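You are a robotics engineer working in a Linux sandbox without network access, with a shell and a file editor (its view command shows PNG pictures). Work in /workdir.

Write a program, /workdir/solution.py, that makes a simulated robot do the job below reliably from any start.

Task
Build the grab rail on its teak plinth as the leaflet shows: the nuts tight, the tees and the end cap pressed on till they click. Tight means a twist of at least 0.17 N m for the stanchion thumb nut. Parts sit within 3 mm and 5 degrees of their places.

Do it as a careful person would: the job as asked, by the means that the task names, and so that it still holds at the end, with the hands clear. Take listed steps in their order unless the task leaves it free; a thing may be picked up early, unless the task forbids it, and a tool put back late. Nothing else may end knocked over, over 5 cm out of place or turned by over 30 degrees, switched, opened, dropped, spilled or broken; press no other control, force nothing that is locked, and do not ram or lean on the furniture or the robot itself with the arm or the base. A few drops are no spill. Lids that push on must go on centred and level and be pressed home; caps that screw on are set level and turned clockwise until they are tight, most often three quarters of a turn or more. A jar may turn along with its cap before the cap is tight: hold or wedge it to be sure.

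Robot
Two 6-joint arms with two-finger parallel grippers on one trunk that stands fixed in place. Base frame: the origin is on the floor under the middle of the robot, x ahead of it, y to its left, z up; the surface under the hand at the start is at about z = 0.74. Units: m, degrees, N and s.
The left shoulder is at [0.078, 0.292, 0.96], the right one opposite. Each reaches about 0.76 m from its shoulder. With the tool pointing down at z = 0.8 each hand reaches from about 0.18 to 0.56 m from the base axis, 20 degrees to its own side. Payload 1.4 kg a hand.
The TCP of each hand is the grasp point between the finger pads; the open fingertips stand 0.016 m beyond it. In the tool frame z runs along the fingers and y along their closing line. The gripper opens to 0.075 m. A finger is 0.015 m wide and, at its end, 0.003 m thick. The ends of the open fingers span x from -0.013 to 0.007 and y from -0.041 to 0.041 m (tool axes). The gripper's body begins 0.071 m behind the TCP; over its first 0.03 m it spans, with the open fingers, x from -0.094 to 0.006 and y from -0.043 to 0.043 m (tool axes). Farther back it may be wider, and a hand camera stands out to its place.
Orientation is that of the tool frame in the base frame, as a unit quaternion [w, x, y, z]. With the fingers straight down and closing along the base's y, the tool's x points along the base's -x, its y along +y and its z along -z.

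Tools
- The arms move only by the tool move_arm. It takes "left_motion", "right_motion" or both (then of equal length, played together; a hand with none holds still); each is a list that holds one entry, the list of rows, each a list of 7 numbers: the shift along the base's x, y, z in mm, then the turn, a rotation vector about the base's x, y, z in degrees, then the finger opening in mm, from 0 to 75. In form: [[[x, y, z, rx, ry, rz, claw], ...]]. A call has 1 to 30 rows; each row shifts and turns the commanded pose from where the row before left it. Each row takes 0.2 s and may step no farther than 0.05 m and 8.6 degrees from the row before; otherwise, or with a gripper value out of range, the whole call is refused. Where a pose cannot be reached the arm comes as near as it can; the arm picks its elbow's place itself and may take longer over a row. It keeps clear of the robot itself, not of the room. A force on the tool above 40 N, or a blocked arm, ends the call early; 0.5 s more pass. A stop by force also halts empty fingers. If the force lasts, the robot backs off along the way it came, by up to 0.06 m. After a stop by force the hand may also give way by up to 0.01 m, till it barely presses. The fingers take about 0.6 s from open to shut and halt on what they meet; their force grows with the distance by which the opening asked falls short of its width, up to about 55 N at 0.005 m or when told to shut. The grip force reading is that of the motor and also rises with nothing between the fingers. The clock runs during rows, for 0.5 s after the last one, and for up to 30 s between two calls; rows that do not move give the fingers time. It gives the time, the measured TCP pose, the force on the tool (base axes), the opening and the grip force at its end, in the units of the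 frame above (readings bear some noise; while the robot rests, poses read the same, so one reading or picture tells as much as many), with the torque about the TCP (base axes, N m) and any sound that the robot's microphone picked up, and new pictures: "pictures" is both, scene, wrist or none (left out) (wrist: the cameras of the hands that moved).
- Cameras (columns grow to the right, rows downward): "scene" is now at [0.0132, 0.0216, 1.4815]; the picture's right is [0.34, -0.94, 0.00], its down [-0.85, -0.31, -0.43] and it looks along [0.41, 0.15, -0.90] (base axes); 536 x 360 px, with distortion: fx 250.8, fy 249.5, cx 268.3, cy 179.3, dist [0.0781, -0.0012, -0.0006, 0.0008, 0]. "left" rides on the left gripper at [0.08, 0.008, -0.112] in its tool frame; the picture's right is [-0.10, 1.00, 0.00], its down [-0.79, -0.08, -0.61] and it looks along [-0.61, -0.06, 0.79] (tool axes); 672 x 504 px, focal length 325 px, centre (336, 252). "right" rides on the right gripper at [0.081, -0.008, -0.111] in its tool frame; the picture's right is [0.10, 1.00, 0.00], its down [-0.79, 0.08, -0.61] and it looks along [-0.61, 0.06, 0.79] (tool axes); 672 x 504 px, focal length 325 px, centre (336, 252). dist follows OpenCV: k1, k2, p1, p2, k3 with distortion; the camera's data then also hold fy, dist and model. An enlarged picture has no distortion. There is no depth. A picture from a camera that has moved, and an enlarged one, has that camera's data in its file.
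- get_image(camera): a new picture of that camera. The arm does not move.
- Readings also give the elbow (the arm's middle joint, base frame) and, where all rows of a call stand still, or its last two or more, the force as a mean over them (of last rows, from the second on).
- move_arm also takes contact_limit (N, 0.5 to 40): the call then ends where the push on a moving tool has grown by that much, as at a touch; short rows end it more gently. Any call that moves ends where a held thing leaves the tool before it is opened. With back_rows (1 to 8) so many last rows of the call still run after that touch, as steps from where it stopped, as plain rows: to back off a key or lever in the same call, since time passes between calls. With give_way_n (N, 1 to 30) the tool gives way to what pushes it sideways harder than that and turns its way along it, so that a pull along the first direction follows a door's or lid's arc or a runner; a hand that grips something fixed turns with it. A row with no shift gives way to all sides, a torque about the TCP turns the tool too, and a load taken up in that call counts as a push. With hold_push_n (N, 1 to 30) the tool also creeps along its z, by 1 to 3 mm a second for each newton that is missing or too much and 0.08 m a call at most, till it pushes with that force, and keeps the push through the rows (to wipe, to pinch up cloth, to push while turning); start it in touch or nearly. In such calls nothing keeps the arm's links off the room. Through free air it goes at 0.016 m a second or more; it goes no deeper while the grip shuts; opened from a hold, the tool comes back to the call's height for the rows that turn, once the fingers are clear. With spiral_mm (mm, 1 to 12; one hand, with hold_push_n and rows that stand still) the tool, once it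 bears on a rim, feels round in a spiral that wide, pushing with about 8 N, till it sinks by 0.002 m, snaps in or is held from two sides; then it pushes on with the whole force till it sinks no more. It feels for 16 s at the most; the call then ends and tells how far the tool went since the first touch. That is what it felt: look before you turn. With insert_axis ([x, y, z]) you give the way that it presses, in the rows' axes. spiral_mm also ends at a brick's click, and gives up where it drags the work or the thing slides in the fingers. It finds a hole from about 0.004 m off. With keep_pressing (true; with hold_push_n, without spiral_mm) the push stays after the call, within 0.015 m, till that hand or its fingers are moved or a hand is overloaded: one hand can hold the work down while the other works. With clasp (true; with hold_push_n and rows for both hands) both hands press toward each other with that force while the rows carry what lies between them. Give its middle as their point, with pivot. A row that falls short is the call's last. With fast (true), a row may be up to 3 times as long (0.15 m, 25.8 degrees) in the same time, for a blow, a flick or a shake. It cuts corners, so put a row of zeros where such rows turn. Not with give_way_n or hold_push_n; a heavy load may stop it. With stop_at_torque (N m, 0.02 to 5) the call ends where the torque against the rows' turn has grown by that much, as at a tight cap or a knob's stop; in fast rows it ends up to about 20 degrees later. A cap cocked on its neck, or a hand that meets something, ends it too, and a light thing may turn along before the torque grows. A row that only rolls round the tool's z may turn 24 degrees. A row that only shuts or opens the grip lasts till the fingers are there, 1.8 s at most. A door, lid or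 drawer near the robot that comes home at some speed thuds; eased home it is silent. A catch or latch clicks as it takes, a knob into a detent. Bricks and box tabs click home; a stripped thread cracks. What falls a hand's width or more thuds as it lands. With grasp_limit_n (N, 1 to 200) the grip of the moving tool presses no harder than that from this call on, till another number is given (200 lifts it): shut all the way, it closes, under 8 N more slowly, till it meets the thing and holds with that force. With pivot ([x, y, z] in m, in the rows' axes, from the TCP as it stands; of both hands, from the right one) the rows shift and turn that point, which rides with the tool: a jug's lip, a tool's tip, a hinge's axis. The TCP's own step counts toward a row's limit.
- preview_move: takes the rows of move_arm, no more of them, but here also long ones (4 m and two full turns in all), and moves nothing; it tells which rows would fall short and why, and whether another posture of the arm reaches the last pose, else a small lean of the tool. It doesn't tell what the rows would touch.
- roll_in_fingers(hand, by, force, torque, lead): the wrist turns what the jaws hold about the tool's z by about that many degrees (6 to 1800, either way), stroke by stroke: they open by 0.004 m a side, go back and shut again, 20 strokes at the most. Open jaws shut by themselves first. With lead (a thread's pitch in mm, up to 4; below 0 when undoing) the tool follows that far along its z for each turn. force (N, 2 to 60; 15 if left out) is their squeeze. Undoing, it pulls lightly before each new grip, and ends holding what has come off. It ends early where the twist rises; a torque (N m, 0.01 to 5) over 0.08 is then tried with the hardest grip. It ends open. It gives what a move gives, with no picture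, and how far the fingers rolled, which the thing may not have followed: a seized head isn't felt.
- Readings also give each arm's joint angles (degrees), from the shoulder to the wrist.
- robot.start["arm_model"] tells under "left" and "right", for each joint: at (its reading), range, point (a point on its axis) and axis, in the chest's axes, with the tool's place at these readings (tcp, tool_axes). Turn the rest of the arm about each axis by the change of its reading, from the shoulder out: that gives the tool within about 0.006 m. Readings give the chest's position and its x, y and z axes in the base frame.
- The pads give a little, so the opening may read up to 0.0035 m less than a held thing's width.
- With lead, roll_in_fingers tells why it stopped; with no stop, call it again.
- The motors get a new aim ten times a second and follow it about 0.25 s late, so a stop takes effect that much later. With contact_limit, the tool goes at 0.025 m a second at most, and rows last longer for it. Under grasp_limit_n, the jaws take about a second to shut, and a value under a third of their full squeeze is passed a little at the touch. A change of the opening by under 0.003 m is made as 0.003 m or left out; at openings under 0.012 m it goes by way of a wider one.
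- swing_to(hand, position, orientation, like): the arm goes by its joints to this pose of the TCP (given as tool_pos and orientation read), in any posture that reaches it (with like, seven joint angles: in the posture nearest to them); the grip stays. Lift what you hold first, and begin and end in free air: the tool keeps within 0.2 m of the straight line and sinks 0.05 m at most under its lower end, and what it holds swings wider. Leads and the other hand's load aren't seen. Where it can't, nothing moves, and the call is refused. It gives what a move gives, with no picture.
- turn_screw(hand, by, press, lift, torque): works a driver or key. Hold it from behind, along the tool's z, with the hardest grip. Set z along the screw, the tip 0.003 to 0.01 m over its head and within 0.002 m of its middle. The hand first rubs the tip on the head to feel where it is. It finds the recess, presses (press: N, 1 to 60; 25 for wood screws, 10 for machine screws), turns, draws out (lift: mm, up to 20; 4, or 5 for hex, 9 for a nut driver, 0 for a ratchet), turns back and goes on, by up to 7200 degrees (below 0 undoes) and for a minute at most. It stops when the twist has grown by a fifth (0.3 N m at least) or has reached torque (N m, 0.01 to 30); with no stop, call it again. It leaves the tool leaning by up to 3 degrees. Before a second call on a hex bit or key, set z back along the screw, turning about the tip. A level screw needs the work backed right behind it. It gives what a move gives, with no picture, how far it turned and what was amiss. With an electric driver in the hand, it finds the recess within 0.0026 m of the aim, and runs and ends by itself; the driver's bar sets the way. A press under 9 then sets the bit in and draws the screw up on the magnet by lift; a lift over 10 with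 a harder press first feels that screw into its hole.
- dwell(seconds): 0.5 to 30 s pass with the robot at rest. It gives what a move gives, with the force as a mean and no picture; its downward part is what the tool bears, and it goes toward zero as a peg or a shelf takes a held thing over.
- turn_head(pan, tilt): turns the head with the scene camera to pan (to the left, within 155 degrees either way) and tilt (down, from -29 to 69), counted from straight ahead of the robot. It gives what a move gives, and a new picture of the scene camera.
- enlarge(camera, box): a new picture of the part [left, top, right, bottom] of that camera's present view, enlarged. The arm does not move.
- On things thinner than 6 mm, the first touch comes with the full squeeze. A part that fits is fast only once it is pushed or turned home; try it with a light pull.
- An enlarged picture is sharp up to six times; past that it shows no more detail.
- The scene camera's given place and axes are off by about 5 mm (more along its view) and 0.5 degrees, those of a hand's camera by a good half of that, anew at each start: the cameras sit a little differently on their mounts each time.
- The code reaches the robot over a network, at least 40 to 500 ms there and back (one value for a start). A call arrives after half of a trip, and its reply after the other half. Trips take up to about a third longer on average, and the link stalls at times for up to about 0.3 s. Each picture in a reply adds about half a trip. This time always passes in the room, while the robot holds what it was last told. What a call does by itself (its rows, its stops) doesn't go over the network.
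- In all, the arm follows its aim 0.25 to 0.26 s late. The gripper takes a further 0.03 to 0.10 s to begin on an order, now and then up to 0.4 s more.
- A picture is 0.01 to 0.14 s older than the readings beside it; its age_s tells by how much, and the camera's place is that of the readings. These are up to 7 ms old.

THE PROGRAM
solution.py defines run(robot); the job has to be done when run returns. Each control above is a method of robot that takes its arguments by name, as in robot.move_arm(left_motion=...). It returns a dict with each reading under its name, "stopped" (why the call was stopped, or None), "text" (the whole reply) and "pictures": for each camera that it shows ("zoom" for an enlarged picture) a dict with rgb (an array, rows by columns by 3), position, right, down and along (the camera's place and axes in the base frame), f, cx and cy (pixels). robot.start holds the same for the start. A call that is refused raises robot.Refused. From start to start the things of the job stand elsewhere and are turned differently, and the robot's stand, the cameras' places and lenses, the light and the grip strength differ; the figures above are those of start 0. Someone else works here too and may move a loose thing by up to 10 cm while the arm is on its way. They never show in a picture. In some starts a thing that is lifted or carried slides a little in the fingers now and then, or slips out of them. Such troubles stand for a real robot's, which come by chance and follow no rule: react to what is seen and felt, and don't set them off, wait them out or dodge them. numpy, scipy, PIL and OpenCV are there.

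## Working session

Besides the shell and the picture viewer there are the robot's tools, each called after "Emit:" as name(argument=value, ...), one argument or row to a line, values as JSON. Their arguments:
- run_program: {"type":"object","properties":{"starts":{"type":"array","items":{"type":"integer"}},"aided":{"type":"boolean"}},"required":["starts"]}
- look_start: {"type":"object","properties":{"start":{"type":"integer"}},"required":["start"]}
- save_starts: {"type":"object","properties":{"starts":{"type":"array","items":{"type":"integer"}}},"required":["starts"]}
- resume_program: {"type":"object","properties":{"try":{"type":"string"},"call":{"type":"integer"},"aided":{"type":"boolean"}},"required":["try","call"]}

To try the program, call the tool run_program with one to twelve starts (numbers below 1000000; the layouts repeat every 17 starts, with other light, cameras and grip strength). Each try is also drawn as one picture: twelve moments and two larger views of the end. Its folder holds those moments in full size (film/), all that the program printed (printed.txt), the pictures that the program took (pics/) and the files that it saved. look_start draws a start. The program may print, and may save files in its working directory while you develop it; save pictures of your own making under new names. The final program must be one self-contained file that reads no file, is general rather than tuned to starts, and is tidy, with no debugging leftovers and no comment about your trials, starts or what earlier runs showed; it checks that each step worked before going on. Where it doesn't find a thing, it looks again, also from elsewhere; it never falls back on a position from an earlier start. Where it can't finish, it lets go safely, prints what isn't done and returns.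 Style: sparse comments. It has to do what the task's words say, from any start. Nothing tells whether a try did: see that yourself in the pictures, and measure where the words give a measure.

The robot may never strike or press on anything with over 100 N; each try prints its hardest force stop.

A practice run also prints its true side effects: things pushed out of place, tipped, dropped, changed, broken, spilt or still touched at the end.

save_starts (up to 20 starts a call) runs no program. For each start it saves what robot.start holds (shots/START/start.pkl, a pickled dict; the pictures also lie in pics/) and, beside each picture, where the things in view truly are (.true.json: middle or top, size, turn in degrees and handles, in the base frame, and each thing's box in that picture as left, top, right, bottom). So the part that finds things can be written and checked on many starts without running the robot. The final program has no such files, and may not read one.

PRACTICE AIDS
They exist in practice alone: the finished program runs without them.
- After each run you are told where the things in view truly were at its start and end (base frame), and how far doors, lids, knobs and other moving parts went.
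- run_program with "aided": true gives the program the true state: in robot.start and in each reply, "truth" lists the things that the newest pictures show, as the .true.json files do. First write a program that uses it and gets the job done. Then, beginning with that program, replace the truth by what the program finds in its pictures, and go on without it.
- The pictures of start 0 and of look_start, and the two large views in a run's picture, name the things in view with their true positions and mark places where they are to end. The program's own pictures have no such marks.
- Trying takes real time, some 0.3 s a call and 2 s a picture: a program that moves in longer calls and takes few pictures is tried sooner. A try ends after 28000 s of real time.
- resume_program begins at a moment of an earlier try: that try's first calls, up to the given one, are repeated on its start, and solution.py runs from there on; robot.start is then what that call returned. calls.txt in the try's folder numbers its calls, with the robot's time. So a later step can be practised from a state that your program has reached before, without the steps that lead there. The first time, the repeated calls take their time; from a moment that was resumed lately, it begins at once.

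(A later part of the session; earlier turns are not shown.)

```bash
cd /workdir && cat src/f_sight.py src/f_survey.py
```

```text
# ---------------------------------------------------------------- seeing with the hands

def spread(shift_mm, height_mm, tilt_deg, turn_deg):
    return np.array([shift_mm * MM, shift_mm * MM, height_mm * MM, tilt_deg * DEG, tilt_deg * DEG, turn_deg * DEG])


def level_frame(T, shape):
    """A frame in a thing's middle with the base's axes."""
    return pose(apply(T, shape.middle))


def turned(T, shape, degrees):
    middle = level_frame(T, shape)
    return middle @ turn(EZ, degrees) @ inv(middle) @ T


def resting(kind, T):
    """The way of lying that is nearest to a pose, and the period of its turn."""
    return max(kind.rests, key=lambda rest: rest[0][2, :3] @ T[2, :3])


def fullest(fits):
    """The fit with the most edge points found and the fewest missed; the first where they are about equal."""
    return max(fits, key=lambda fit: fit.count * (1.5 - 0.5 / max(fit.share, 0.1)) + (fit is fits[0]))


class Calibrator:
    """A Kalman filter over both arms' calibration and the plinth's place, fed with views of the plinth."""

    def __init__(self, arms):
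        self.arms, self.views = arms, {arm: 0 for arm in arms}
        self.place = np.zeros(3)
        self.covariance = np.diag(np.r_[CALIBRATION_SPREAD, CALIBRATION_SPREAD, 0, 0, 0] ** 2)

    def forget_place(self, T, shift_mm, turn_deg):
        self.place = np.r_[T[:2, 3], heading(T[:3, 0]) * DEG]
        self.covariance[-3:], self.covariance[:, -3:] = 0, 0
        self.loosen(shift_mm, turn_deg)

    def loosen(self, shift_mm, turn_deg):
        self.covariance[-3:, -3:] += np.diag(np.array([shift_mm * MM, shift_mm * MM, turn_deg * DEG]) ** 2)

    def update(self, arm, fit):
        """Takes in a view; gives the plinth's most likely pose in that camera."""
        size = len(CALIBRATION)
        own = np.r_[np.arange(size) + size * self.arms.index(arm), -3, -2, -1]
        prior = np.r_[self.arms[0].calibration, self.arms[1].calibration, self.place]

        def error(x):
            E = inv(fit.seen) @ inv(arm.camera(x[:size])) @ pose((*x[-3:-1], TABLE), rot(EZ * x[-1]))
            return np.r_[E[:3, 3], rotvec(E[:3, :3])]

        state = prior
        for _ in range(3 if self.views[arm] < 3 else 1):
            e = error(state[own])
            H = np.zeros((6, len(prior)))
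            H[:, own] = np.array([(error(state[own] + d) - e) / 1e-5 for d in np.eye(len(own)) * 1e-5]).T
            joints = H[:, own[:6]]
            noise = fit.covariance + joints @ joints.T * (0.08 * DEG) ** 2 + np.diag(spread(0.4, 0.4, 0.12, 0.08) ** 2)
            surprise = -e - H @ (prior - state)
            if self.views[arm] >= 3 and surprise @ np.linalg.solve(H @ self.covariance @ H.T + noise, surprise) > 30:
                self.loosen(50, 20)
                noise = 4 * noise
            total = H @ self.covariance @ H.T + noise
            gain = np.linalg.solve(total, H @ self.covariance).T
            state = prior + gain @ surprise
        self.covariance = self.covariance - gain @ H @ self.covariance
        self.arms[0].calibration, self.arms[1].calibration, self.place = state[:size], state[size:-3], state[-3:]
        self.views[arm] += 1
        return fit.seen @ twist(-fit.covariance @ np.linalg.solve(total, surprise))

    def plinth(self):
        return pose((*self.place[:2], TABLE), rot(EZ * self.place[2]))


class Sight:
    """Measures things in the hand cameras' pictures."""

    def __init__(self, body, world):
        self.body, self.world, self.calibrator = body, world, Calibrator(body.arms)
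        self.sights = [EX, EZ]

    def blockers(self, skip):
        self.world.settle()
        found = [(thing.shape, thing.pose, (-0.5 if thing.name in ('plinth', 'rest') or thing.seat is not None else 1.5) * MM)
                 for thing in self.world.things if thing not in skip]
        for arm in self.body.arms:
            found += [(shape, arm.tool() @ T, 2 * MM) for shape, T in hand_parts(arm, arm.width)[:3]]
        return found + [(ROBOT_PLATE, FLAT, 5 * MM)]

    def plinth(self, arm, view, reach=25 * MM, learn=True):
        """Measures the plinth with all that is mounted on it, searching within reach if it is not where it was.

        Unless it is to learn from it, it only places the view by the plinth."""
        plinth, mounted = self.world.plinth, self.world.mounted()
        blockers, frame = self.blockers([plinth, *mounted]), self.calibrator.plinth()
        parts = [(PLINTH, FLAT)] + [(thing.shape, thing.seat) for thing in mounted]
        rough = self.calibrator.views.get(arm, 0) < 3
        spreads = spread(15, 10, 3, 4) if rough else spread(6, 2.5, 0.6, 2)
        fit = None if rough else Fit(view, frame, parts, spreads, (5, 3, 1.5, 1), blockers)
        if rough or fit.share < 0.62:
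            frame = slide(view, PLINTH, [frame @ turn(EZ, a) for a in np.arange(-5, 6, 2.5)], reach, blockers)[0][1]
            other = Fit(view, frame, parts, spreads, (25, 16, 10, 6, 4, 2.5, 1.5, 1) if rough else (8, 4, 2.5, 1.5, 1), blockers)
            fit = other if rough or other.share > fit.share else fit
        if fit.share < (0.42 if fit.count > 120 else 0.5) or fit.count < 30:
            return False
        if not learn:
            view.pose = plinth.pose @ inv(fit.seen)
            return True
        seen = self.calibrator.update(arm, fit)
        view.pose = arm.camera()
        plinth.pose = view.pose @ seen
        self.world.settle()
        return True

    def loose(self, view, thing, reach, turn_deg):
        """Measures a thing that lies about where it is thought to."""
        blockers, period = self.blockers([thing]), resting(thing.kind, thing.pose)[1]
        step = min(10, 2.5 * MM / thing.shape.radius / DEG)
        count = int(min(turn_deg, period / 2) / step)
        poses, fits = [turned(thing.pose, thing.shape, step * k) for k in range(-count, count + 1)], []
        for shape in (NUT, NUT.plain) if thing.name == 'nut' else (thing.shape,):
            for _, T in slide(view, shape, poses, reach, blockers)[:2]:
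                frame = level_frame(T, shape)
                fit = Fit(view, frame, [(shape, inv(frame) @ T)], spread(4, 1.5, 0.4, 6 if period else 1e-3), (3, 2, 1.2, 0.8), blockers)
                fits.append((fit.share, fit.count, fit.pose @ inv(frame) @ T))
        share, count, T = max(fits, key=lambda item: item[0])
        if share < 0.4 or count < 12:
            return False
        # The tube's ends hardly show from so near.
        thing.pose = T @ shift(y=(inv(T) @ thing.pose)[1, 3] * (thing.name == 'tube'))
        return True

    def seated(self, view, thing, offsets=((0, 0, 0),)):
        """Measures a mounted thing, trying these offsets (mm) from its seat; gives its pose on the plinth, or None."""
        shape, blockers, plinth = thing.shape, self.blockers([thing]), self.world.plinth.pose
        fits = []
        for offset in offsets:
            T = plinth @ shift(*np.multiply(offset, MM)) @ thing.seat
            frame = level_frame(T, shape)
            fit = Fit(view, frame, [(shape, inv(frame) @ T)], spread(0.8, 2, 1, 1e-3 if thing.name == 'nut' else 3), (2.5, 1.5, 0.8), blockers)
            fits.append((fit.share, fit.count, inv(plinth) @ fit.pose @ inv(frame) @ T))
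        share, count, T = max(fits, key=lambda item: item[0])
        return T if share > 0.5 and count > 8 else None

    def held(self, arm, view):
        """Measures how a thing sits in the fingers, where it may have slid or turned. The tube only shows that from the side."""
        thing, tool = arm.load, arm.tool()
        if thing.name == 'tube':
            return True
        frame, blockers = tool @ shift(z=6 * MM), self.blockers([thing])
        part = [(thing.shape, inv(frame) @ tool @ thing.grip)]
        small = thing.shape.radius < 30 * MM
        spreads = np.array([3 * MM, 1.5 * MM, 1.5 * MM, 0.7 * DEG, (1 if small else 2.5) * DEG, (0.5 if small else 2) * DEG])
        fit = Fit(view, frame, part, spreads, (3, 1.5, 0.8), blockers)
        if fit.share < thing.share - 0.06:
            slips = [shift(x * MM, 0, z * MM) @ turn(EY, tip) for x, z, tip in itertools.product((-5, 0, 5), (0, 5, 10), (0, -9, 9))]
            for slip in slips[::3] if small else slips:
                other = Fit(view, frame @ slip, part, spreads * (1, 1, 2, 1, 2, 2), (6, 4, 2.5, 1.5, 0.8), blockers)
                fit = other if other.share > fit.share + 0.04 and other.count > 0.7 * fit.count else fit
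                if fit.share > thing.share:
                    break
        if fit.share < 0.5 or fit.count < 8:
            return False
        thing.grip, thing.share = inv(tool) @ fit.pose @ part[0][1], fit.share
        self.world.settle()
        return True

    def rod(self, view, tube, y, across, reach):
        """Searches for the tube across its axis in one direction, turning it about its point y, and then along it (mm)."""
        axis, blockers = tube.pose[:3, 1], self.blockers([tube])
        normal = np.cross(across, axis) / norm(np.cross(across, axis))
        frame = pose(apply(tube.pose, (0, y * MM, 0)), np.c_[np.cross(axis, normal), axis, normal])
        seat, spreads = inv(frame) @ tube.pose, np.array([3 * MM, 2 * MM if reach else 1e-6, 1e-6, 1e-6, 1e-6, 1.5 * DEG])

        def best(starts, shapes):
            return fullest([Fit(view, frame @ start, [(shape, seat)], spreads, (3, 2, 1.2, 0.8), blockers) for shape in shapes for start in starts])

        for shifts, tips in (((0, -4, 4), (0, -2, 2)), (range(-8, 9, 4), range(-12, 13, 2) if reach else range(-4, 5, 2))):
            fit = best([shift(x * MM, 0.1) @ turn(EZ, tip) @ shift(y=-0.1) for x in shifts for tip in tips], [TUBE] if reach else TUBE_LOOKS)
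            if fit.share > 0.62:
                break
        frame = fit.pose
        fit = best([shift(y=along * MM) for along in sorted(range(-reach, reach + 1, 4), key=abs)], [fit.parts[0][0]])
        return fit.pose @ seat if fit.share > 0.45 and fit.count > 12 else None

    def watched(self, arm, view):
        """Measures the tube in one hand in a picture of the other, in the direction that the view before could not tell."""
        tube = arm.load
        sight = (apply(tube.pose, (0, -220 * MM, 0)) - view.pose[:3, 3]) * (1, 0, 1)
        sight /= norm(sight)
        self.sights = [self.sights[int(abs(sight @ self.sights[1]) < 0.92)], sight]
        T = self.rod(view, tube, -220, self.sights[0] if abs(sight @ self.sights[0]) < 0.92 else np.cross(sight, EY), 20 * int(sight[0] > 0.6))
        if T is not None:
            tube.grip = inv(arm.tool()) @ T
            self.world.settle()
        return T is not None

    def in_tees(self, view, tube):
        """Measures how far in the tube lies, and how it is turned in the left tee."""
        blockers, frame = self.blockers([tube]), self.world.plinth.pose @ shift(0, 100 * MM, RAIL_HEIGHT * MM)
        seat, spreads = inv(frame) @ tube.pose, np.array([MM, 2 * MM, 1e-6, 1e-6, 1e-6, 0.7 * DEG])
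        fit = fullest([Fit(view, frame @ turn(EZ, yaw) @ shift(y=y * MM), [(shape, seat)], spreads, (3, 2, 1.2, 0.8), blockers)
                       for shape in TUBE_LOOKS for y in (0, -4, 4) for yaw in (0, -1.5, 1.5, -3, 3)])
        if fit.share < 0.42 or fit.count < 12:
            return False
        tube.pose = fit.pose @ seat
        tube.seat = inv(self.world.plinth.pose) @ tube.pose
        return True

    def grip_offset(self, view):
        """How far (mm) the leather's middle lies from that between the tees; None if its two ends do not show."""
        rail, along = inv(view.pose) @ self.world.plinth.pose @ shift(z=RAIL_HEIGHT * MM), np.arange(-92, 92.1, 0.25)
        toward = inv(rail)[:3, 3] * (1, 0, 1)
        lines = np.array([rot(EY * a * DEG) @ toward * 16 / norm(toward) + np.outer(along, EY) for a in range(-20, 21, 5)])
        red, green, _ = view.sample(view.project(apply(rail, lines * MM))).mean(0).T + 8
        warmth = np.log(red / green)
        leather, steel = np.median(warmth[np.abs(along) < 70]), np.median(warmth[np.abs(along) > 83])
        bare = along[(warmth < (leather + steel) / 2) & (np.abs(along) > 66)]
        ends = np.array([bare[bare < 0].max(initial=-99), bare[bare > 0].min(initial=99)])
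        note('grip ends', ends, '%.2f %.2f' % (leather, steel))
        return ends.mean() if leather > steel + 0.1 and abs(ends[1] - ends[0] - 152) < 4 else None


# ---------------------------------------------------------------- seeing with the head

AREA = np.array([[0.14, -0.53], [0.92, 0.55]])
TILES = [box(x, y, (TABLE / MM,)) for x in ((130, 450), (440, 930)) for y in ((-540, -170), (-190, 200), (180, 560))]
# For each sort: how many there are, its colour, the width of its stoutest part (mm) and the least area that shows (mm2).
LOOKS = {'pad': (2, 'dark', 33, 1500), 'stanchion': (2, 'grey', 23, 1800), 'tube': (1, 'grey', 13, 2600), 'grip': (1, 'warm', 23, 2000),
         'nut': (4, 'gold', 11, 150), 'tee': (2, 'grey', 13, 600), 'cap': (1, 'dark', 17, 400)}


def disc(size):
    return cv2.getStructuringElement(cv2.MORPH_ELLIPSE, (size, size))


def blobs(mask, close, open_, least):
    """The patches of a mask as lists of pixels, largest first."""
    mask = cv2.morphologyEx(mask.astype(np.uint8), cv2.MORPH_CLOSE, disc(close))
    _, labels, stats, _ = cv2.connectedComponentsWithStats(cv2.morphologyEx(mask, cv2.MORPH_OPEN, disc(open_)))
    return [np.nonzero(labels == k) for k in 1 + np.argsort(-stats[1:, 4]) if stats[k, 4] >= least]


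def scene_views(robot, pan, regions):
    """The scene camera's whole picture, and enlarged ones that show these sets of points."""
    whole, views = View(robot.turn_head(pan=pan, tilt=58)['pictures']['scene']), []
    for points in regions:
        uv = np.clip(whole.project(apply(inv(whole.pose), points)), 0, whole.size)
        views.append(View(robot.enlarge(camera='scene', box=[*map(int, uv.min(0)), *map(math.ceil, uv.max(0))])['pictures']['zoom']))
    return whole, views


class Survey:
    """Finds the table, the things on it and what else is in the way, in pictures of the scene camera."""

    def __init__(self, whole, views, world):
        for view in views:
            uv = np.stack(np.meshgrid(np.arange(0, view.size[0], 8), np.arange(0, view.size[1], 8)), -1)
            view.rgb *= np.median((whole.sample((uv - view.centre) / view.f * whole.f + whole.centre) + 3) / (view.sample(uv) + 3), (0, 1))
        self.true_up(views)
        self.top = top = overhead(views, *AREA, TABLE + 10 * MM)
        self.eye, self.things = top.pose[:3, 3], []
        self.hidden = [(ROBOT_PLATE, FLAT, 3 * MM)] + [(shape, T, 5 * MM) for arm in world.arms for shape, T, _ in world.arm_shapes(arm, arm.q, arm.claw)]
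        self.hidden += [(arm.load.shape, arm.load.pose, 5 * MM) for arm in world.arms if arm.load]
        self.open = top.valid.copy()
        for shape, T, _ in self.hidden:
            self.open &= ~self.cover(shape, T, 4 if shape is ROBOT_PLATE else 8)
        self.sort_colours()
        self.corner = self.find_corner()
        x, y = np.moveaxis(top.places[..., :2] - self.corner, -1, 0)
        self.open &= (x > -12 * MM) & (y < 12 * MM) & (x < 0.69)
        self.find_plinth(world.mounted())
        self.find_leaflet()
        self.find_parts('tube')
        self.find_parts('grip')
        self.find_rest()
        for name in ('pad', 'stanchion', 'nut', 'tee', 'cap'):
            self.find_parts(name)
        self.open &= (x > 12 * MM) & (y < -12 * MM)
        self.clutter = [self.prism(patch) for patch in blobs(self.open & ~self.colour['table'], 9, 13, 500) if self.has_edges(patch)]

    @staticmethod
    def true_up(views):
        """Turns the camera so that the dark plate of the robot itself shows where it is."""
        front, half, height = ROBOT_PLATE.high
        top = overhead(views, (front - 0.025, -half - 0.025), (front + 0.02, half + 0.025), height)
        grey = np.log(cv2.GaussianBlur(top.rgb, (0, 0), 1).mean(-1) + 20)
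        ahead = np.median([np.diff(np.median(band, 0))[5:].argmax() + 5.5 - 25 for band in np.array_split(grey[130:-130], 9)])
        sides = [np.diff(np.median(strip[:45, 3:12], 1)).argmin() + 0.5 - 25 for strip in (grey, grey[::-1])]
        eye, edge = top.pose[:3, 3], np.array([front, 0, height])
        seen = edge + np.array([ahead, (sides[1] - sides[0]) / 2 if abs(sum(sides)) < 12 else 0, 0]) * MM - eye
        for view in views:
            view.pose[:3, :3] = rot(np.cross(seen, edge - eye) / norm(seen) ** 2) @ view.pose[:3, :3]

    def cover(self, shape, T, grow=3):
        """The pixels that a shape covers, grown by so many."""
        mask = np.zeros(self.top.valid.shape, np.uint8)
        for solid in shape.solids:
            uv = self.top.project(apply(inv(self.top.pose) @ T, solid.points))
            hull = cv2.convexHull(np.clip(uv, -5000, 5000).round().astype(np.int32))
            cv2.fillConvexPoly(mask, hull, 1)
            cv2.polylines(mask, [hull], True, 1, 2 * grow + 1)
        return mask > 0

    def sort_colours(self):
        """Colours are judged against that of the green table top."""
        red, green, blue = np.moveaxis(np.log(cv2.GaussianBlur(self.top.rgb, (0, 0), 1.2) + 8), -1, 0)
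        tint = np.stack([red - green, blue - green, green])
        pallor = (tint[0] + np.maximum(tint[1], np.median(tint[1]) - 0.15))
        low, high = np.percentile(pallor[self.open], (6, 22))
        u, v, w = tint - np.median(tint[:, self.open & (pallor > low) & (pallor < high)], 1)[:, None, None]
        grey = (u + v > 0.11) & (u > 0.03) & (u < 0.27) & (v > -0.02) & (v < 0.24)
        gold = (v < -0.2 - 0.6 * u) & (u > 0.05)
        gold |= (cv2.dilate(cv2.erode(np.uint8(gold), disc(3)), disc(41)) > 0) & (u > 0.05) & (u < 0.25) & (v < 0.12) & (w > 0.1)
        self.colour = dict(table=np.hypot(u, v) < 0.075, grey=grey, dark=grey & (w < -0.5), white=grey & (w > -0.1), gold=gold,
                           warm=(u > 0.35) & ~gold, wood=(u > 0.23) & ~gold)

    def find_corner(self):
        """The table's near left corner; where the robot hides the near edge, the far one tells."""
        table = cv2.erode(np.uint8(self.colour['table'] & self.open), disc(5))
        if table.sum() < 50000:
            raise Missing('the table is not to be seen')
        near, far = self.on_level((0, np.flatnonzero(table.sum(0) > 120)[[0, -1]]), TABLE)[:, 0] + (3 * MM, 2 * MM)
        left = self.on_level((np.flatnonzero(table.sum(1) > 120)[:1], 0), TABLE)[0, 1] + 2 * MM
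        return np.array([near if near > 0.205 or far > 0.9 else far - 0.715, left])

    def on_level(self, pixels, height):
        rays = self.top.places[pixels] - self.eye
        return self.eye + rays * (height - self.eye[2]) / rays[:, 2:]

    def match(self, name, poses, reach, parts=()):
        """The best of these poses of a thing, slid and fitted to the picture, with the share of its outline that shows."""
        shape = NUT.plain if name == 'nut' else KINDS[name].shape
        blockers = self.hidden + [(thing.shape, thing.pose, -0.5 * MM) for thing in self.things]
        fits = []
        for _, T in slide(self.top, shape, poses, reach, blockers)[:3]:
            frame = level_frame(T, shape)
            fit = Fit(self.top, frame, [(other, inv(frame) @ T @ seat) for other, seat in [(shape, FLAT), *parts]],
                      spread(4, 0.01, 0.01, 6), (5, 3, 2, 1.5), blockers)
            fits.append((fit.share, fit.pose @ inv(frame) @ T))
        return max(fits, key=lambda item: item[0])

    def shoulder(self, T):
        """How much the tube's look changes along it where the shoulder of its head would be."""
        uv = self.top.project(apply(inv(self.top.pose) @ T, box(np.arange(-14, 15), (-5, -3.5, 3.5, 5), (0,))))
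        return np.abs(np.einsum('ijk,j', np.log(self.top.sample(uv.reshape(-1, 4, 2)) + 8), (-1, -1, 1, 1))).mean()

    def keep(self, name, T):
        if name == 'tube' and T[2, 3] < TABLE + 0.06:
            note('   part', 'head', [self.shoulder(X) for X in (T, turned(T, TUBE, 180))])
            T = max(T, turned(T, TUBE, 180), key=lambda T: self.shoulder(T) * (1 + 0.15 * T[1, 1]))
        self.things.append(Thing(name, T))
        self.open &= ~self.cover(KINDS[name].shape, T, 7 if name == 'leaflet' else 3)

    def find_plinth(self, mounted):
        patches = blobs(self.colour['warm'] & self.open, 7, 45, 4000)
        for patch in sorted(patches, key=lambda patch: patch[1].mean())[:2]:
            middle = self.on_level(patch, TABLE + PLINTH_TOP * MM).mean(0)
            share, T = self.match('plinth', [pose((*middle[:2], TABLE)) @ turn(EZ, a) for a in range(-40, 41, 2)], 55 * MM,
                                  [(thing.shape, thing.seat) for thing in mounted])
            if share > 0.5:
                self.keep('plinth', T)
                for thing in mounted:
                    self.keep(thing.name, T @ thing.seat)
                    self.things[-1].seat = thing.seat
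                # Things may also lie on the plinth.
                free = self.cover(Shape([Solid(box((-68, 68), (-136, 136), (22, 23)))]), T, 0) & (~self.colour['wood'] | self.colour['gold'])
                for shape, seat in [(Shape(PLINTH.solids[1:]), FLAT), (ROBOT_PLATE, inv(T))] + [(thing.shape, thing.seat) for thing in mounted]:
                    free &= ~self.cover(shape, T @ seat, 4)
                self.open |= free
                return
        raise Missing('the plinth is not to be seen')

    def find_leaflet(self):
        for patch in blobs(self.colour['white'] & self.open, 25, 31, 20000)[:1]:
            P = self.on_level(patch, TABLE)
            corner = P[np.argmin(P[:, 0] - 0.6 * P[:, 1])]
            share, T = self.match('leaflet', [pose(corner) @ turn(EZ, a) @ shift(0.096, -0.21) for a in np.arange(-21, 22, 1.5)], 30 * MM)
            if share > 0.4:
                self.keep('leaflet', T)

    def find_rest(self):
        wood = self.colour['wood'] & self.open
        for thing in self.things:
            if thing.name in ('tube', 'grip') and thing.pose[2, 3] > TABLE + 20 * MM and thing.seat is None:
                wood |= self.cover(thing.shape, thing.pose)
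        for patch in blobs(wood, 21, 45, 5000)[:1]:
            share, T = self.match('rest', [pose(self.on_level(patch, TABLE).mean(0)) @ turn(EZ, a) for a in range(-40, 41, 2)], 35 * MM)
            if share > 0.35:
                self.keep('rest', T)

    def support(self, name, patch):
        """The height of what a thing lies on: the plinth, the wooden rest or the table."""
        x, y, _ = np.abs(apply(inv(self.things[0].pose), self.on_level(patch, TABLE + 30 * MM).mean(0)))
        if x < 72 * MM and y < 140 * MM:
            return TABLE + PLINTH_TOP * MM
        beside = np.zeros(self.open.shape, np.uint8)
        beside[patch] = 1
        beside = (cv2.dilate(beside, disc(25)) > beside) & self.open
        if name in ('tube', 'grip') and self.colour['wood'][beside].mean() > 0.2:
            return TABLE + (11.5 if name == 'tube' else 13) * MM
        return TABLE

    def find_parts(self, name):
        kind, (count, colour, width, least) = KINDS[name], LOOKS[name]
        for _ in range(2):
            found = []
            if sum(thing.name == name for thing in self.things) < count:
                for patch in blobs(self.colour[colour] & self.open, 9 if colour == 'grey' else 5, width, least)[:10]:
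                    found += self.try_patch(kind, patch)
            if found: note('   part', name, sorted(round(f[0], 2) for f in found)[::-1])
            found = [T for score, T in sorted(found, key=lambda item: -item[0]) if score > 0.25]
            for T in found:
                same = [thing for thing in self.things if thing.name == name]
                if len(same) < count and all(norm(thing.middle - apply(T, kind.shape.middle)) > 22 * MM for thing in same):
                    self.keep(name, T)
            if not found:
                break

    def try_patch(self, kind, patch):
        """Scores and poses of a thing that may account for a patch, one for each way it can lie."""
        shape, P = kind.shape, self.on_level(patch, TABLE + 15 * MM)
        extent = np.linalg.norm(P - P.mean(0), axis=1).max()
        if not 0.4 * shape.radius < extent < 2.5 * shape.radius + 40 * MM or P[:, 1].mean() < self.corner[1] - 0.9:
            return []
        floor, step, found = self.support(kind.name, patch), min(12, 4 * MM / shape.radius / DEG), []
        mask, lengthwise = self.colour[LOOKS[kind.name][1]] & self.open, np.linalg.svd(P - P.mean(0), full_matrices=False)[2][0]
        for rest, period in kind.rests:
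            middle = apply(rest, shape.middle)
            place = self.on_level(patch, floor + middle[2]).mean(0) - middle[2] * EZ
            poses = [pose(place) @ turn(EZ, a) @ shift(*-middle[:2]) @ rest for a in np.arange(0, period + 1e-6, step)]
            poses = [T for T in poses if kind.name != 'tube' or abs(T[:3, 1] @ lengthwise) > 0.98]
            share, T = self.match(kind.name, poses, min(60 * MM, 8 * MM + max(0.35 * shape.radius, extent - 0.6 * shape.radius)))
            inside = self.cover(shape, T, 0) & ~self.cover(ROBOT_PLATE, FLAT)
            filled = (mask[inside].sum() + (~self.colour['table'] & self.open)[inside].sum()) / (2 * inside.sum() + 1)
            found.append((share * filled * (1 - mask[self.cover(shape, T, 7) & ~self.cover(shape, T, 2)].mean()) ** 2, T))
        return found

    def has_edges(self, patch):
        """Glare on the table has none."""
        mask = np.zeros(self.open.shape, np.uint8)
        mask[patch] = 1
        border = (mask > cv2.erode(mask, disc(3))) & (cv2.erode(np.uint8(self.open), disc(13)) > 0)
        slope = np.hypot(*np.gradient(np.log(cv2.GaussianBlur(self.top.rgb, (0, 0), 1.2) + 8), axis=(0, 1))).max(-1)
        return not border.any() or np.median(cv2.dilate(np.float32(slope * self.open), disc(11))[border]) > 0.035

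    def prism(self, patch):
        """An unknown thing as an obstacle; one that is large and white is taken for a tall card."""
        P = self.on_level(patch, TABLE + 15 * MM)[:, :2]
        hull = cv2.convexHull(P.astype(np.float32))[:, 0]
        tall = self.colour['white'][patch].sum() > 5000 and P[:, 0].max() > self.corner[0] + 0.45
        return Shape([Solid([(*point, TABLE + z) for point in cv2.approxPolyDP(hull, 2 * MM, True)[:, 0] for z in (0, 0.27 if tall else 0.04)])])
```

```bash
cd /workdir && cat src/g_hands.py
```

```text
# ---------------------------------------------------------------- moving things

PARK = np.array([0, -55, 138, 8, 90, 0]) * DEG


class Move:
    """An arm and a grasp that take a thing to a place."""

    def __init__(self, arm, grasp, place):
        self.arm, self.grasp, self.place = arm, grasp, place


def drawn_back(T, distance):
    return T @ shift(z=-distance)


class Hands(Body):
    def __init__(self, robot):
        super().__init__(robot)
        self.world = World(self.arms)
        self.sight = Sight(self, self.world)

    def other(self, arm):
        return self.right if arm is self.left else self.left

    def wake(self):
        """Folds both arms out of the scene camera's view; a hand that stands out to the side is lifted in over the stair rail."""
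        for arm in self.arms:
            high = np.array([0, -35, 80, 0, 90, 0]) * DEG
            over = [arm.q + np.array([0, -18, 0, -25, 0, 0]) * DEG, np.r_[arm.q[0], high[1:]], high] if arm.q[0] < -10 * DEG else []
            self.follow(arm, over + [PARK])
            self.regain_step(arm)

    def travel(self, arm, q):
        if not arm.in_step:
            self.regain_step(arm)
        self.follow(arm, self.world.route(arm, q), rest=1)

    def park(self, arm, fold=0):
        q = PARK + np.array([0, 0, 0, fold, 0, 0]) * DEG
        if np.abs(arm.q - q).max() > 3 * DEG and not arm.busy:
            self.travel(arm, q)

    def lines(self, goals, length):
        """Joint paths on which the tools go straight, by at most that many mm a row."""
        moves = {arm: gap(arm.tool(), T) for arm, T in goals.items()}
        count = max(math.ceil(max(norm(d[:3]) / (length * MM), norm(d[3:]) / (5 * DEG), 1)) for d in moves.values())
        paths = {arm: arm.solve(np.array([moved(arm.tool(), d * k / count) for k in range(1, count + 1)])) for arm, d in moves.items()}
        for arm, path in paths.items():
            if arm.room(path).min() < 0.5:
                raise Failed(f'the {arm.name} arm cannot reach')
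        return paths

    def glide(self, arm, T, length=15):
        self.play({arm: arm.lead(self.lines({arm: T}, length)[arm])})

    def run_up(self, arm, T, way, again=False):
        """Comes to a pose along a way, with each joint on the side of its play on which going on will keep it.

        Done again, it makes up for the lag that the joints have shown so far."""
        q, behind = arm.solve(np.array([T, shift(*(-8 * MM * way)) @ T]))
        if arm.room(np.array([q, behind])).min() < 0.5:
            raise Failed(f'the {arm.name} arm cannot reach')
        if not again:
            arm.sides, arm.lag, arm.run_ups = np.where(np.abs(q - behind) > 0.02 * DEG, np.sign(q - behind), 1), np.zeros(6), 0
        run = arm.sides * np.maximum(np.abs(q - behind), 0.6 * DEG)
        aim, back = arm.aims(q, arm.sides) + arm.lag, arm.aims(q - run, -arm.sides) + arm.lag
        first = np.linspace(arm.aim, back, 2 + int(norm(gap(arm.tool(), T)[:3]) / (12 * MM)))[1:]
        self.play({arm: np.vstack([first, back, aim - np.outer([0.9, 0.65, 0.4, 0.2, 0.07, 0], run)])})
        arm.motion, arm.run_ups = arm.sides.copy(), arm.run_ups + 1
        arm.lag = arm.lag + (q - arm.middle()) / (arm.run_ups + 0.4)
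        lag_log(arm, 0)
        note('   run', arm.run_ups, gap(T, arm.tool())[:3] / MM, np.round((q - arm.middle()) * arm.sides / DEG * 100))

    def advance(self, arm, T, length=4):
        """Goes on after a run-up."""
        path, start = self.lines({arm: T}, length)[arm], arm.middle()
        path = np.vstack([path[:-1], (np.vstack([start, path])[-2] + 2 * path[-1]) / 3, path[-1]])
        aims = arm.aims(path, np.sign(path[-1] - start)) + arm.lag
        self.play({arm: np.where(np.abs(path[-1] - start) > 0.3 * DEG, aims, arm.aim + path - start)})

    def strain(self, arm, T, force):
        """The aims at which the arm's soft joints press with a force, and without a twist, where the tool stands at T."""
        q = arm.solve(T)
        give = arm.jacobian(q, T[:3, 3])[:3].T @ force / STIFFNESS
        return arm.aims(q, np.clip(give / DEAD_BAND, -1, 1)) + give

    def set_claw(self, arm, opening, squeeze=200):
        arm.claw = opening
        self.play({arm: arm.aim[None]}, grasp_limit_n=squeeze)

    def rise(self, arm, height, along=EZ):
        """Lifts the hand, tipping it where the wrist has no more room."""
        q = arm.solve(shift(*(height * along)) @ arm.tool())
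        if arm.room(q) > 1:
            self.glide(arm, shift(*(height * along)) @ arm.tool(), 12)
        elif not np.isnan(q).any():
            self.follow(arm, [np.clip(q, arm.limits[0] + 2 * DEG, arm.limits[1] - 2 * DEG)], length=12)
        else:
            self.follow(arm, [arm.middle() - np.array([0, height / 0.6, 0, 0, 0, 0])], length=12)

    def take_view(self, arm, views, obstacles):
        """Goes to the cheapest of the views (cost, target, tool orientation, height in the picture, distance) that it can."""
        for _, target, R, height, distance in sorted(views, key=lambda view: view[0]):
            sight = arm.mount[:3, :3] @ np.array([0, -height, 1]) / math.hypot(height, 1)
            T = shift(*(target - R[:3, :3] @ (arm.mount[:3, 3] + distance * sight))) @ R
            q = arm.solve(T)
            if T[2, 3] > TABLE + 0.11 and arm.room(q) > 7 and self.world.clearance(arm, q, arm.claw, obstacles)[0] > 22 * MM:
                self.travel(arm, q)
                return True
        return False

    def calibrate(self, arm):
        """Looks at the plinth from several sides to learn where the arm truly is."""
        world, side = self.world, 1 if arm is self.left else -1
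        self.park(self.other(arm))
        for swing, pitch, lean in ((0, 5, 0), (60, 5, 0), (25, 30, -20), (-60, 5, 0), (-10, 15, 25)):
            target = apply(world.plinth.pose, (0, side * 30 * MM, PLINTH_TOP * MM))
            bearing = heading(target - arm.points[0])
            views = [(2 * (1 - ease) + abs(tip) / 20 + abs(distance - 0.25) * 10, target,
                      turn(EZ, bearing + side * swing * ease) @ turn(EX, side * lean * ease) @ pointing(EY, pitch + tip), 0.38, distance)
                     for ease, tip, distance in itertools.product((1, 0.7, 0.4, 0), (0, -12, 12, -24, 24), (0.25, 0.22, 0.28))]
            if self.take_view(arm, views, world.obstacles(arm)):
                self.sight.plinth(arm, self.look(arm), 35 * MM)
        if self.sight.calibrator.views[arm] < 3:
            raise Failed(f'the {arm.name} hand does not find the plinth')

    def moves(self, thing, start, places, arms, lift=30 * MM * EZ, lean=70, margins=(5.5, 3.5, 2), accept=None):
        """The best move of a thing from a pose to one of the places (pose, cost), where the tool may lean so far; or None."""
        found = grasps(thing.kind, start)
        if not found or not places:
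            return None
        tools, costs = np.array([grasp.tool for grasp in found]), np.array([grasp.cost for grasp in found])
        ends = np.array([T for T, _ in places])[:, None] @ tools
        upright = ends[..., 2, 2] < -math.cos(lean * DEG)
        up, options, poses = shift(z=4 * MM), [], {}
        for arm in (arm for arm in arms if not arm.busy):
            taking = arm.solve(np.stack([up @ start @ tools, drawn_back(start @ tools, 45 * MM), shift(z=22 * MM) @ start @ tools], -3))
            usable = np.flatnonzero((arm.room(taking).min(-1) > 2) & upright.any(0))
            if len(usable):
                T = ends[:, usable]
                giving = arm.solve(np.stack([up @ T, drawn_back(T, 30 * MM), shift(*lift) @ T], -3))
                room = arm.room(giving).min(-1) * upright[:, usable]
                cost = (costs[usable] + np.array([c for _, c in places])[:, None] + (10 / np.maximum(room, 1)) ** 1.5
                        + (8 / arm.room(taking[usable]).min(-1)) ** 1.5 + (giving[..., 0, 5] / 3) ** 2 + (taking[usable, 0, 5] / 3) ** 2)
                options += [(cost[p, g], arm, usable[g], p, taking[usable[g]], giving[p, g]) for p, g in zip(*np.nonzero(room > 4))]
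                poses[arm] = self.world.obstacles(arm, [thing], alone=not self.other(arm).busy)
        options.sort(key=lambda option: option[0])
        known, accepted = {}, {}

        def clearance(arm, q, opening):
            key = arm, np.round(q[0] / (0.7 * DEG)).tobytes()
            if key not in known:
                known[key] = self.world.clearance(arm, q, opening, poses[arm], most=8 * MM).min()
            return known[key]

        for margin in margins:
            for _, arm, g, p, taking, giving in options:
                grasp = found[g]
                if clearance(arm, taking, grasp.opening) < margin * MM:
                    continue
                if clearance(arm, giving, grasp.width + 8) < min(margin, 4) * MM:
                    continue
                if accept and p not in accepted:
                    accepted[p] = accept(places[p][0])
                if accepted.get(p, True):
                    return Move(arm, grasp, places[p][0])
        return None

    def approach(self, arm, thing, grasp):
        """Brings the open hand over a thing and measures it; False if it is not where it was thought to be."""
        self.park(self.other(arm))
        obstacles = self.world.obstacles(arm)
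        T = thing.pose @ grasp.tool
        arm.claw = max(grasp.opening, 50)
        over = apply(thing.pose, thing.shape.points)[:, 2].max() - apply(T, FINGERTIPS)[:, 2].min()
        views = [arm.solve(drawn_back(T, over + distance * MM)) for distance in (65, 50, 35, 25)]
        views = [q for q in views if arm.room(q) > 2]
        if not views:
            raise Failed(f'no place from which to look at the {thing.name}')
        self.travel(arm, views[int(np.argmax(self.world.clearance(arm, views, arm.claw, obstacles, most=20 * MM)))])
        before = thing.pose
        if not self.sight.loose(self.look(arm), thing, 22 * MM, 180 if thing.name == 'tee' else 20):
            raise Missing(f'the {thing.name} is not where it was')
        change = gap(before @ grasp.tool, thing.pose @ grasp.tool)
        return norm(change[:3]) < 6 * MM and norm(change[3:]) < 6 * DEG

    def pick(self, arm, thing, grasp):
        """Pinches a thing that the hand has approached, and lifts it a little."""
        arm.claw = grasp.opening
        T = thing.pose @ grasp.tool
        over = apply(thing.pose, thing.shape.points)[:, 2].max() - apply(T, FINGERTIPS)[:, 2].min() + 7 * MM
        over /= -T[2, 2]
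        self.run_up(arm, drawn_back(T, over), T[:3, 2])
        for _ in range(3):
            if not self.sight.loose(self.look(arm), thing, 6 * MM, 5):
                raise Missing(f'the {thing.name} is not where it was')
            T = thing.pose @ grasp.tool
            miss = norm(gap(arm.tool(), drawn_back(T, over))[:3])
            if miss > 2 * MM:
                self.run_up(arm, drawn_back(T, over), T[:3, 2], again=True)
            if miss < 5 * MM:
                break
        self.advance(arm, T, 5)
        note('pick', thing.name, gap(T, arm.tool())[:3] / MM, arm.force, arm.q / DEG)
        if norm(gap(arm.tool(), T)[:3]) > 2.5 * MM:
            self.run_up(arm, T, T[:3, 2], again=True)
            note('pick again', gap(T, arm.tool())[:3] / MM, arm.force)
        if norm(gap(arm.tool(), T)[:3]) > 4 * MM:
            raise Failed(f'the fingers do not get round the {thing.name}')
        self.set_claw(arm, 0, thing.kind.squeeze)
        if abs(arm.width + 1 - grasp.width) > 4:
            raise Missing(f'the fingers did not close on the {thing.name}')
        grip = inv(arm.tool()) @ thing.pose
        pinch = inv(grasp.tool)
        grip[1, 3] = pinch[1, 3]
        arm.load, arm.weight, arm.way_out = thing, thing.kind.weight, EZ
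        thing.grip, thing.seat, thing.share = grip, None, 0.8
        self.rise(arm, 22 * MM)
        if not self.holds(arm) or not self.sight.held(arm, self.look(arm)):
            raise Missing(f'the {thing.name} is not in the fingers as it should be')

    def holds(self, arm):
        return arm.load is not None and arm.width > arm.load.kind.pinches[0][2] - 6

    def release(self, arm, extra=9):
        thing, tool = arm.load, arm.tool()
        thing.pose, arm.load = tool @ thing.grip, None
        self.set_claw(arm, min(75, arm.width + extra + 1))

    def measure(self, arm, load=True, eye=None):
        """Sees the plinth, and the thing in the hand, in one picture of that hand or of the eye."""
        eye = eye or arm
        view = self.look(eye)
        if not self.sight.plinth(eye, view, learn=eye is arm):
            raise Missing('the plinth is not where it was')
        see = self.sight.held if eye is arm else self.sight.watched
        if arm.load and not (self.holds(arm) and (not load or see(arm, view))):
            raise Missing(f'the {arm.load.name} is not in the fingers as it should be')
        return view

    def tool_for(self, arm, seat, offset=(0, 0, 0)):
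        """The tool pose that puts its load at a seat on the plinth, shifted by an offset in mm."""
        return self.world.plinth.pose @ shift(*np.multiply(offset, MM)) @ seat @ inv(arm.load.grip)

    def line_up(self, arm, seat, way, distance, points, eye=None, within=1.0 * MM):
        """Brings the held thing to a distance (mm) from its seat, back along a way, with its points in line with their places."""
        for attempt in range(4):
            self.run_up(arm, self.tool_for(arm, seat, way * distance), -self.world.plinth.pose[:3, :3] @ way, attempt > 0)
            self.measure(arm, eye=eye)
            error = apply(inv(self.world.plinth.pose) @ arm.load.pose, points) - apply(seat, points)
            note('line_up', attempt, error.ravel() / MM, gap(inv(self.world.plinth.pose) @ arm.load.pose, seat)[3:] / DEG)
            if np.linalg.norm(error - np.outer(error @ way, way), axis=1).max() < within * (1 + attempt / 3):
                break

    def height_over(self, arm, seat, way=EZ):
        self.world.settle()
        return ((inv(self.world.plinth.pose) @ arm.load.pose)[:3, 3] - seat[:3, 3]) @ way / MM

    def wiggle(self, arm, T, way, radius):
        """Moves the tool from side to side of a pose, in a spiral."""
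        u = np.cross(way, EX if abs(way[0]) < 0.7 else EZ)
        s = np.linspace(0, 1, 26)
        ring = radius * np.sqrt(s) * np.exp(1j * 2 * math.pi * 3.2 * np.sqrt(s))
        offsets = [z.real * u + z.imag * np.cross(way, u) for z in (*ring, ring[-1] / 2, 0j)]
        aims = arm.lead(arm.solve(np.array([shift(*offset) @ T for offset in offsets])))
        self.play({arm: aims})
```

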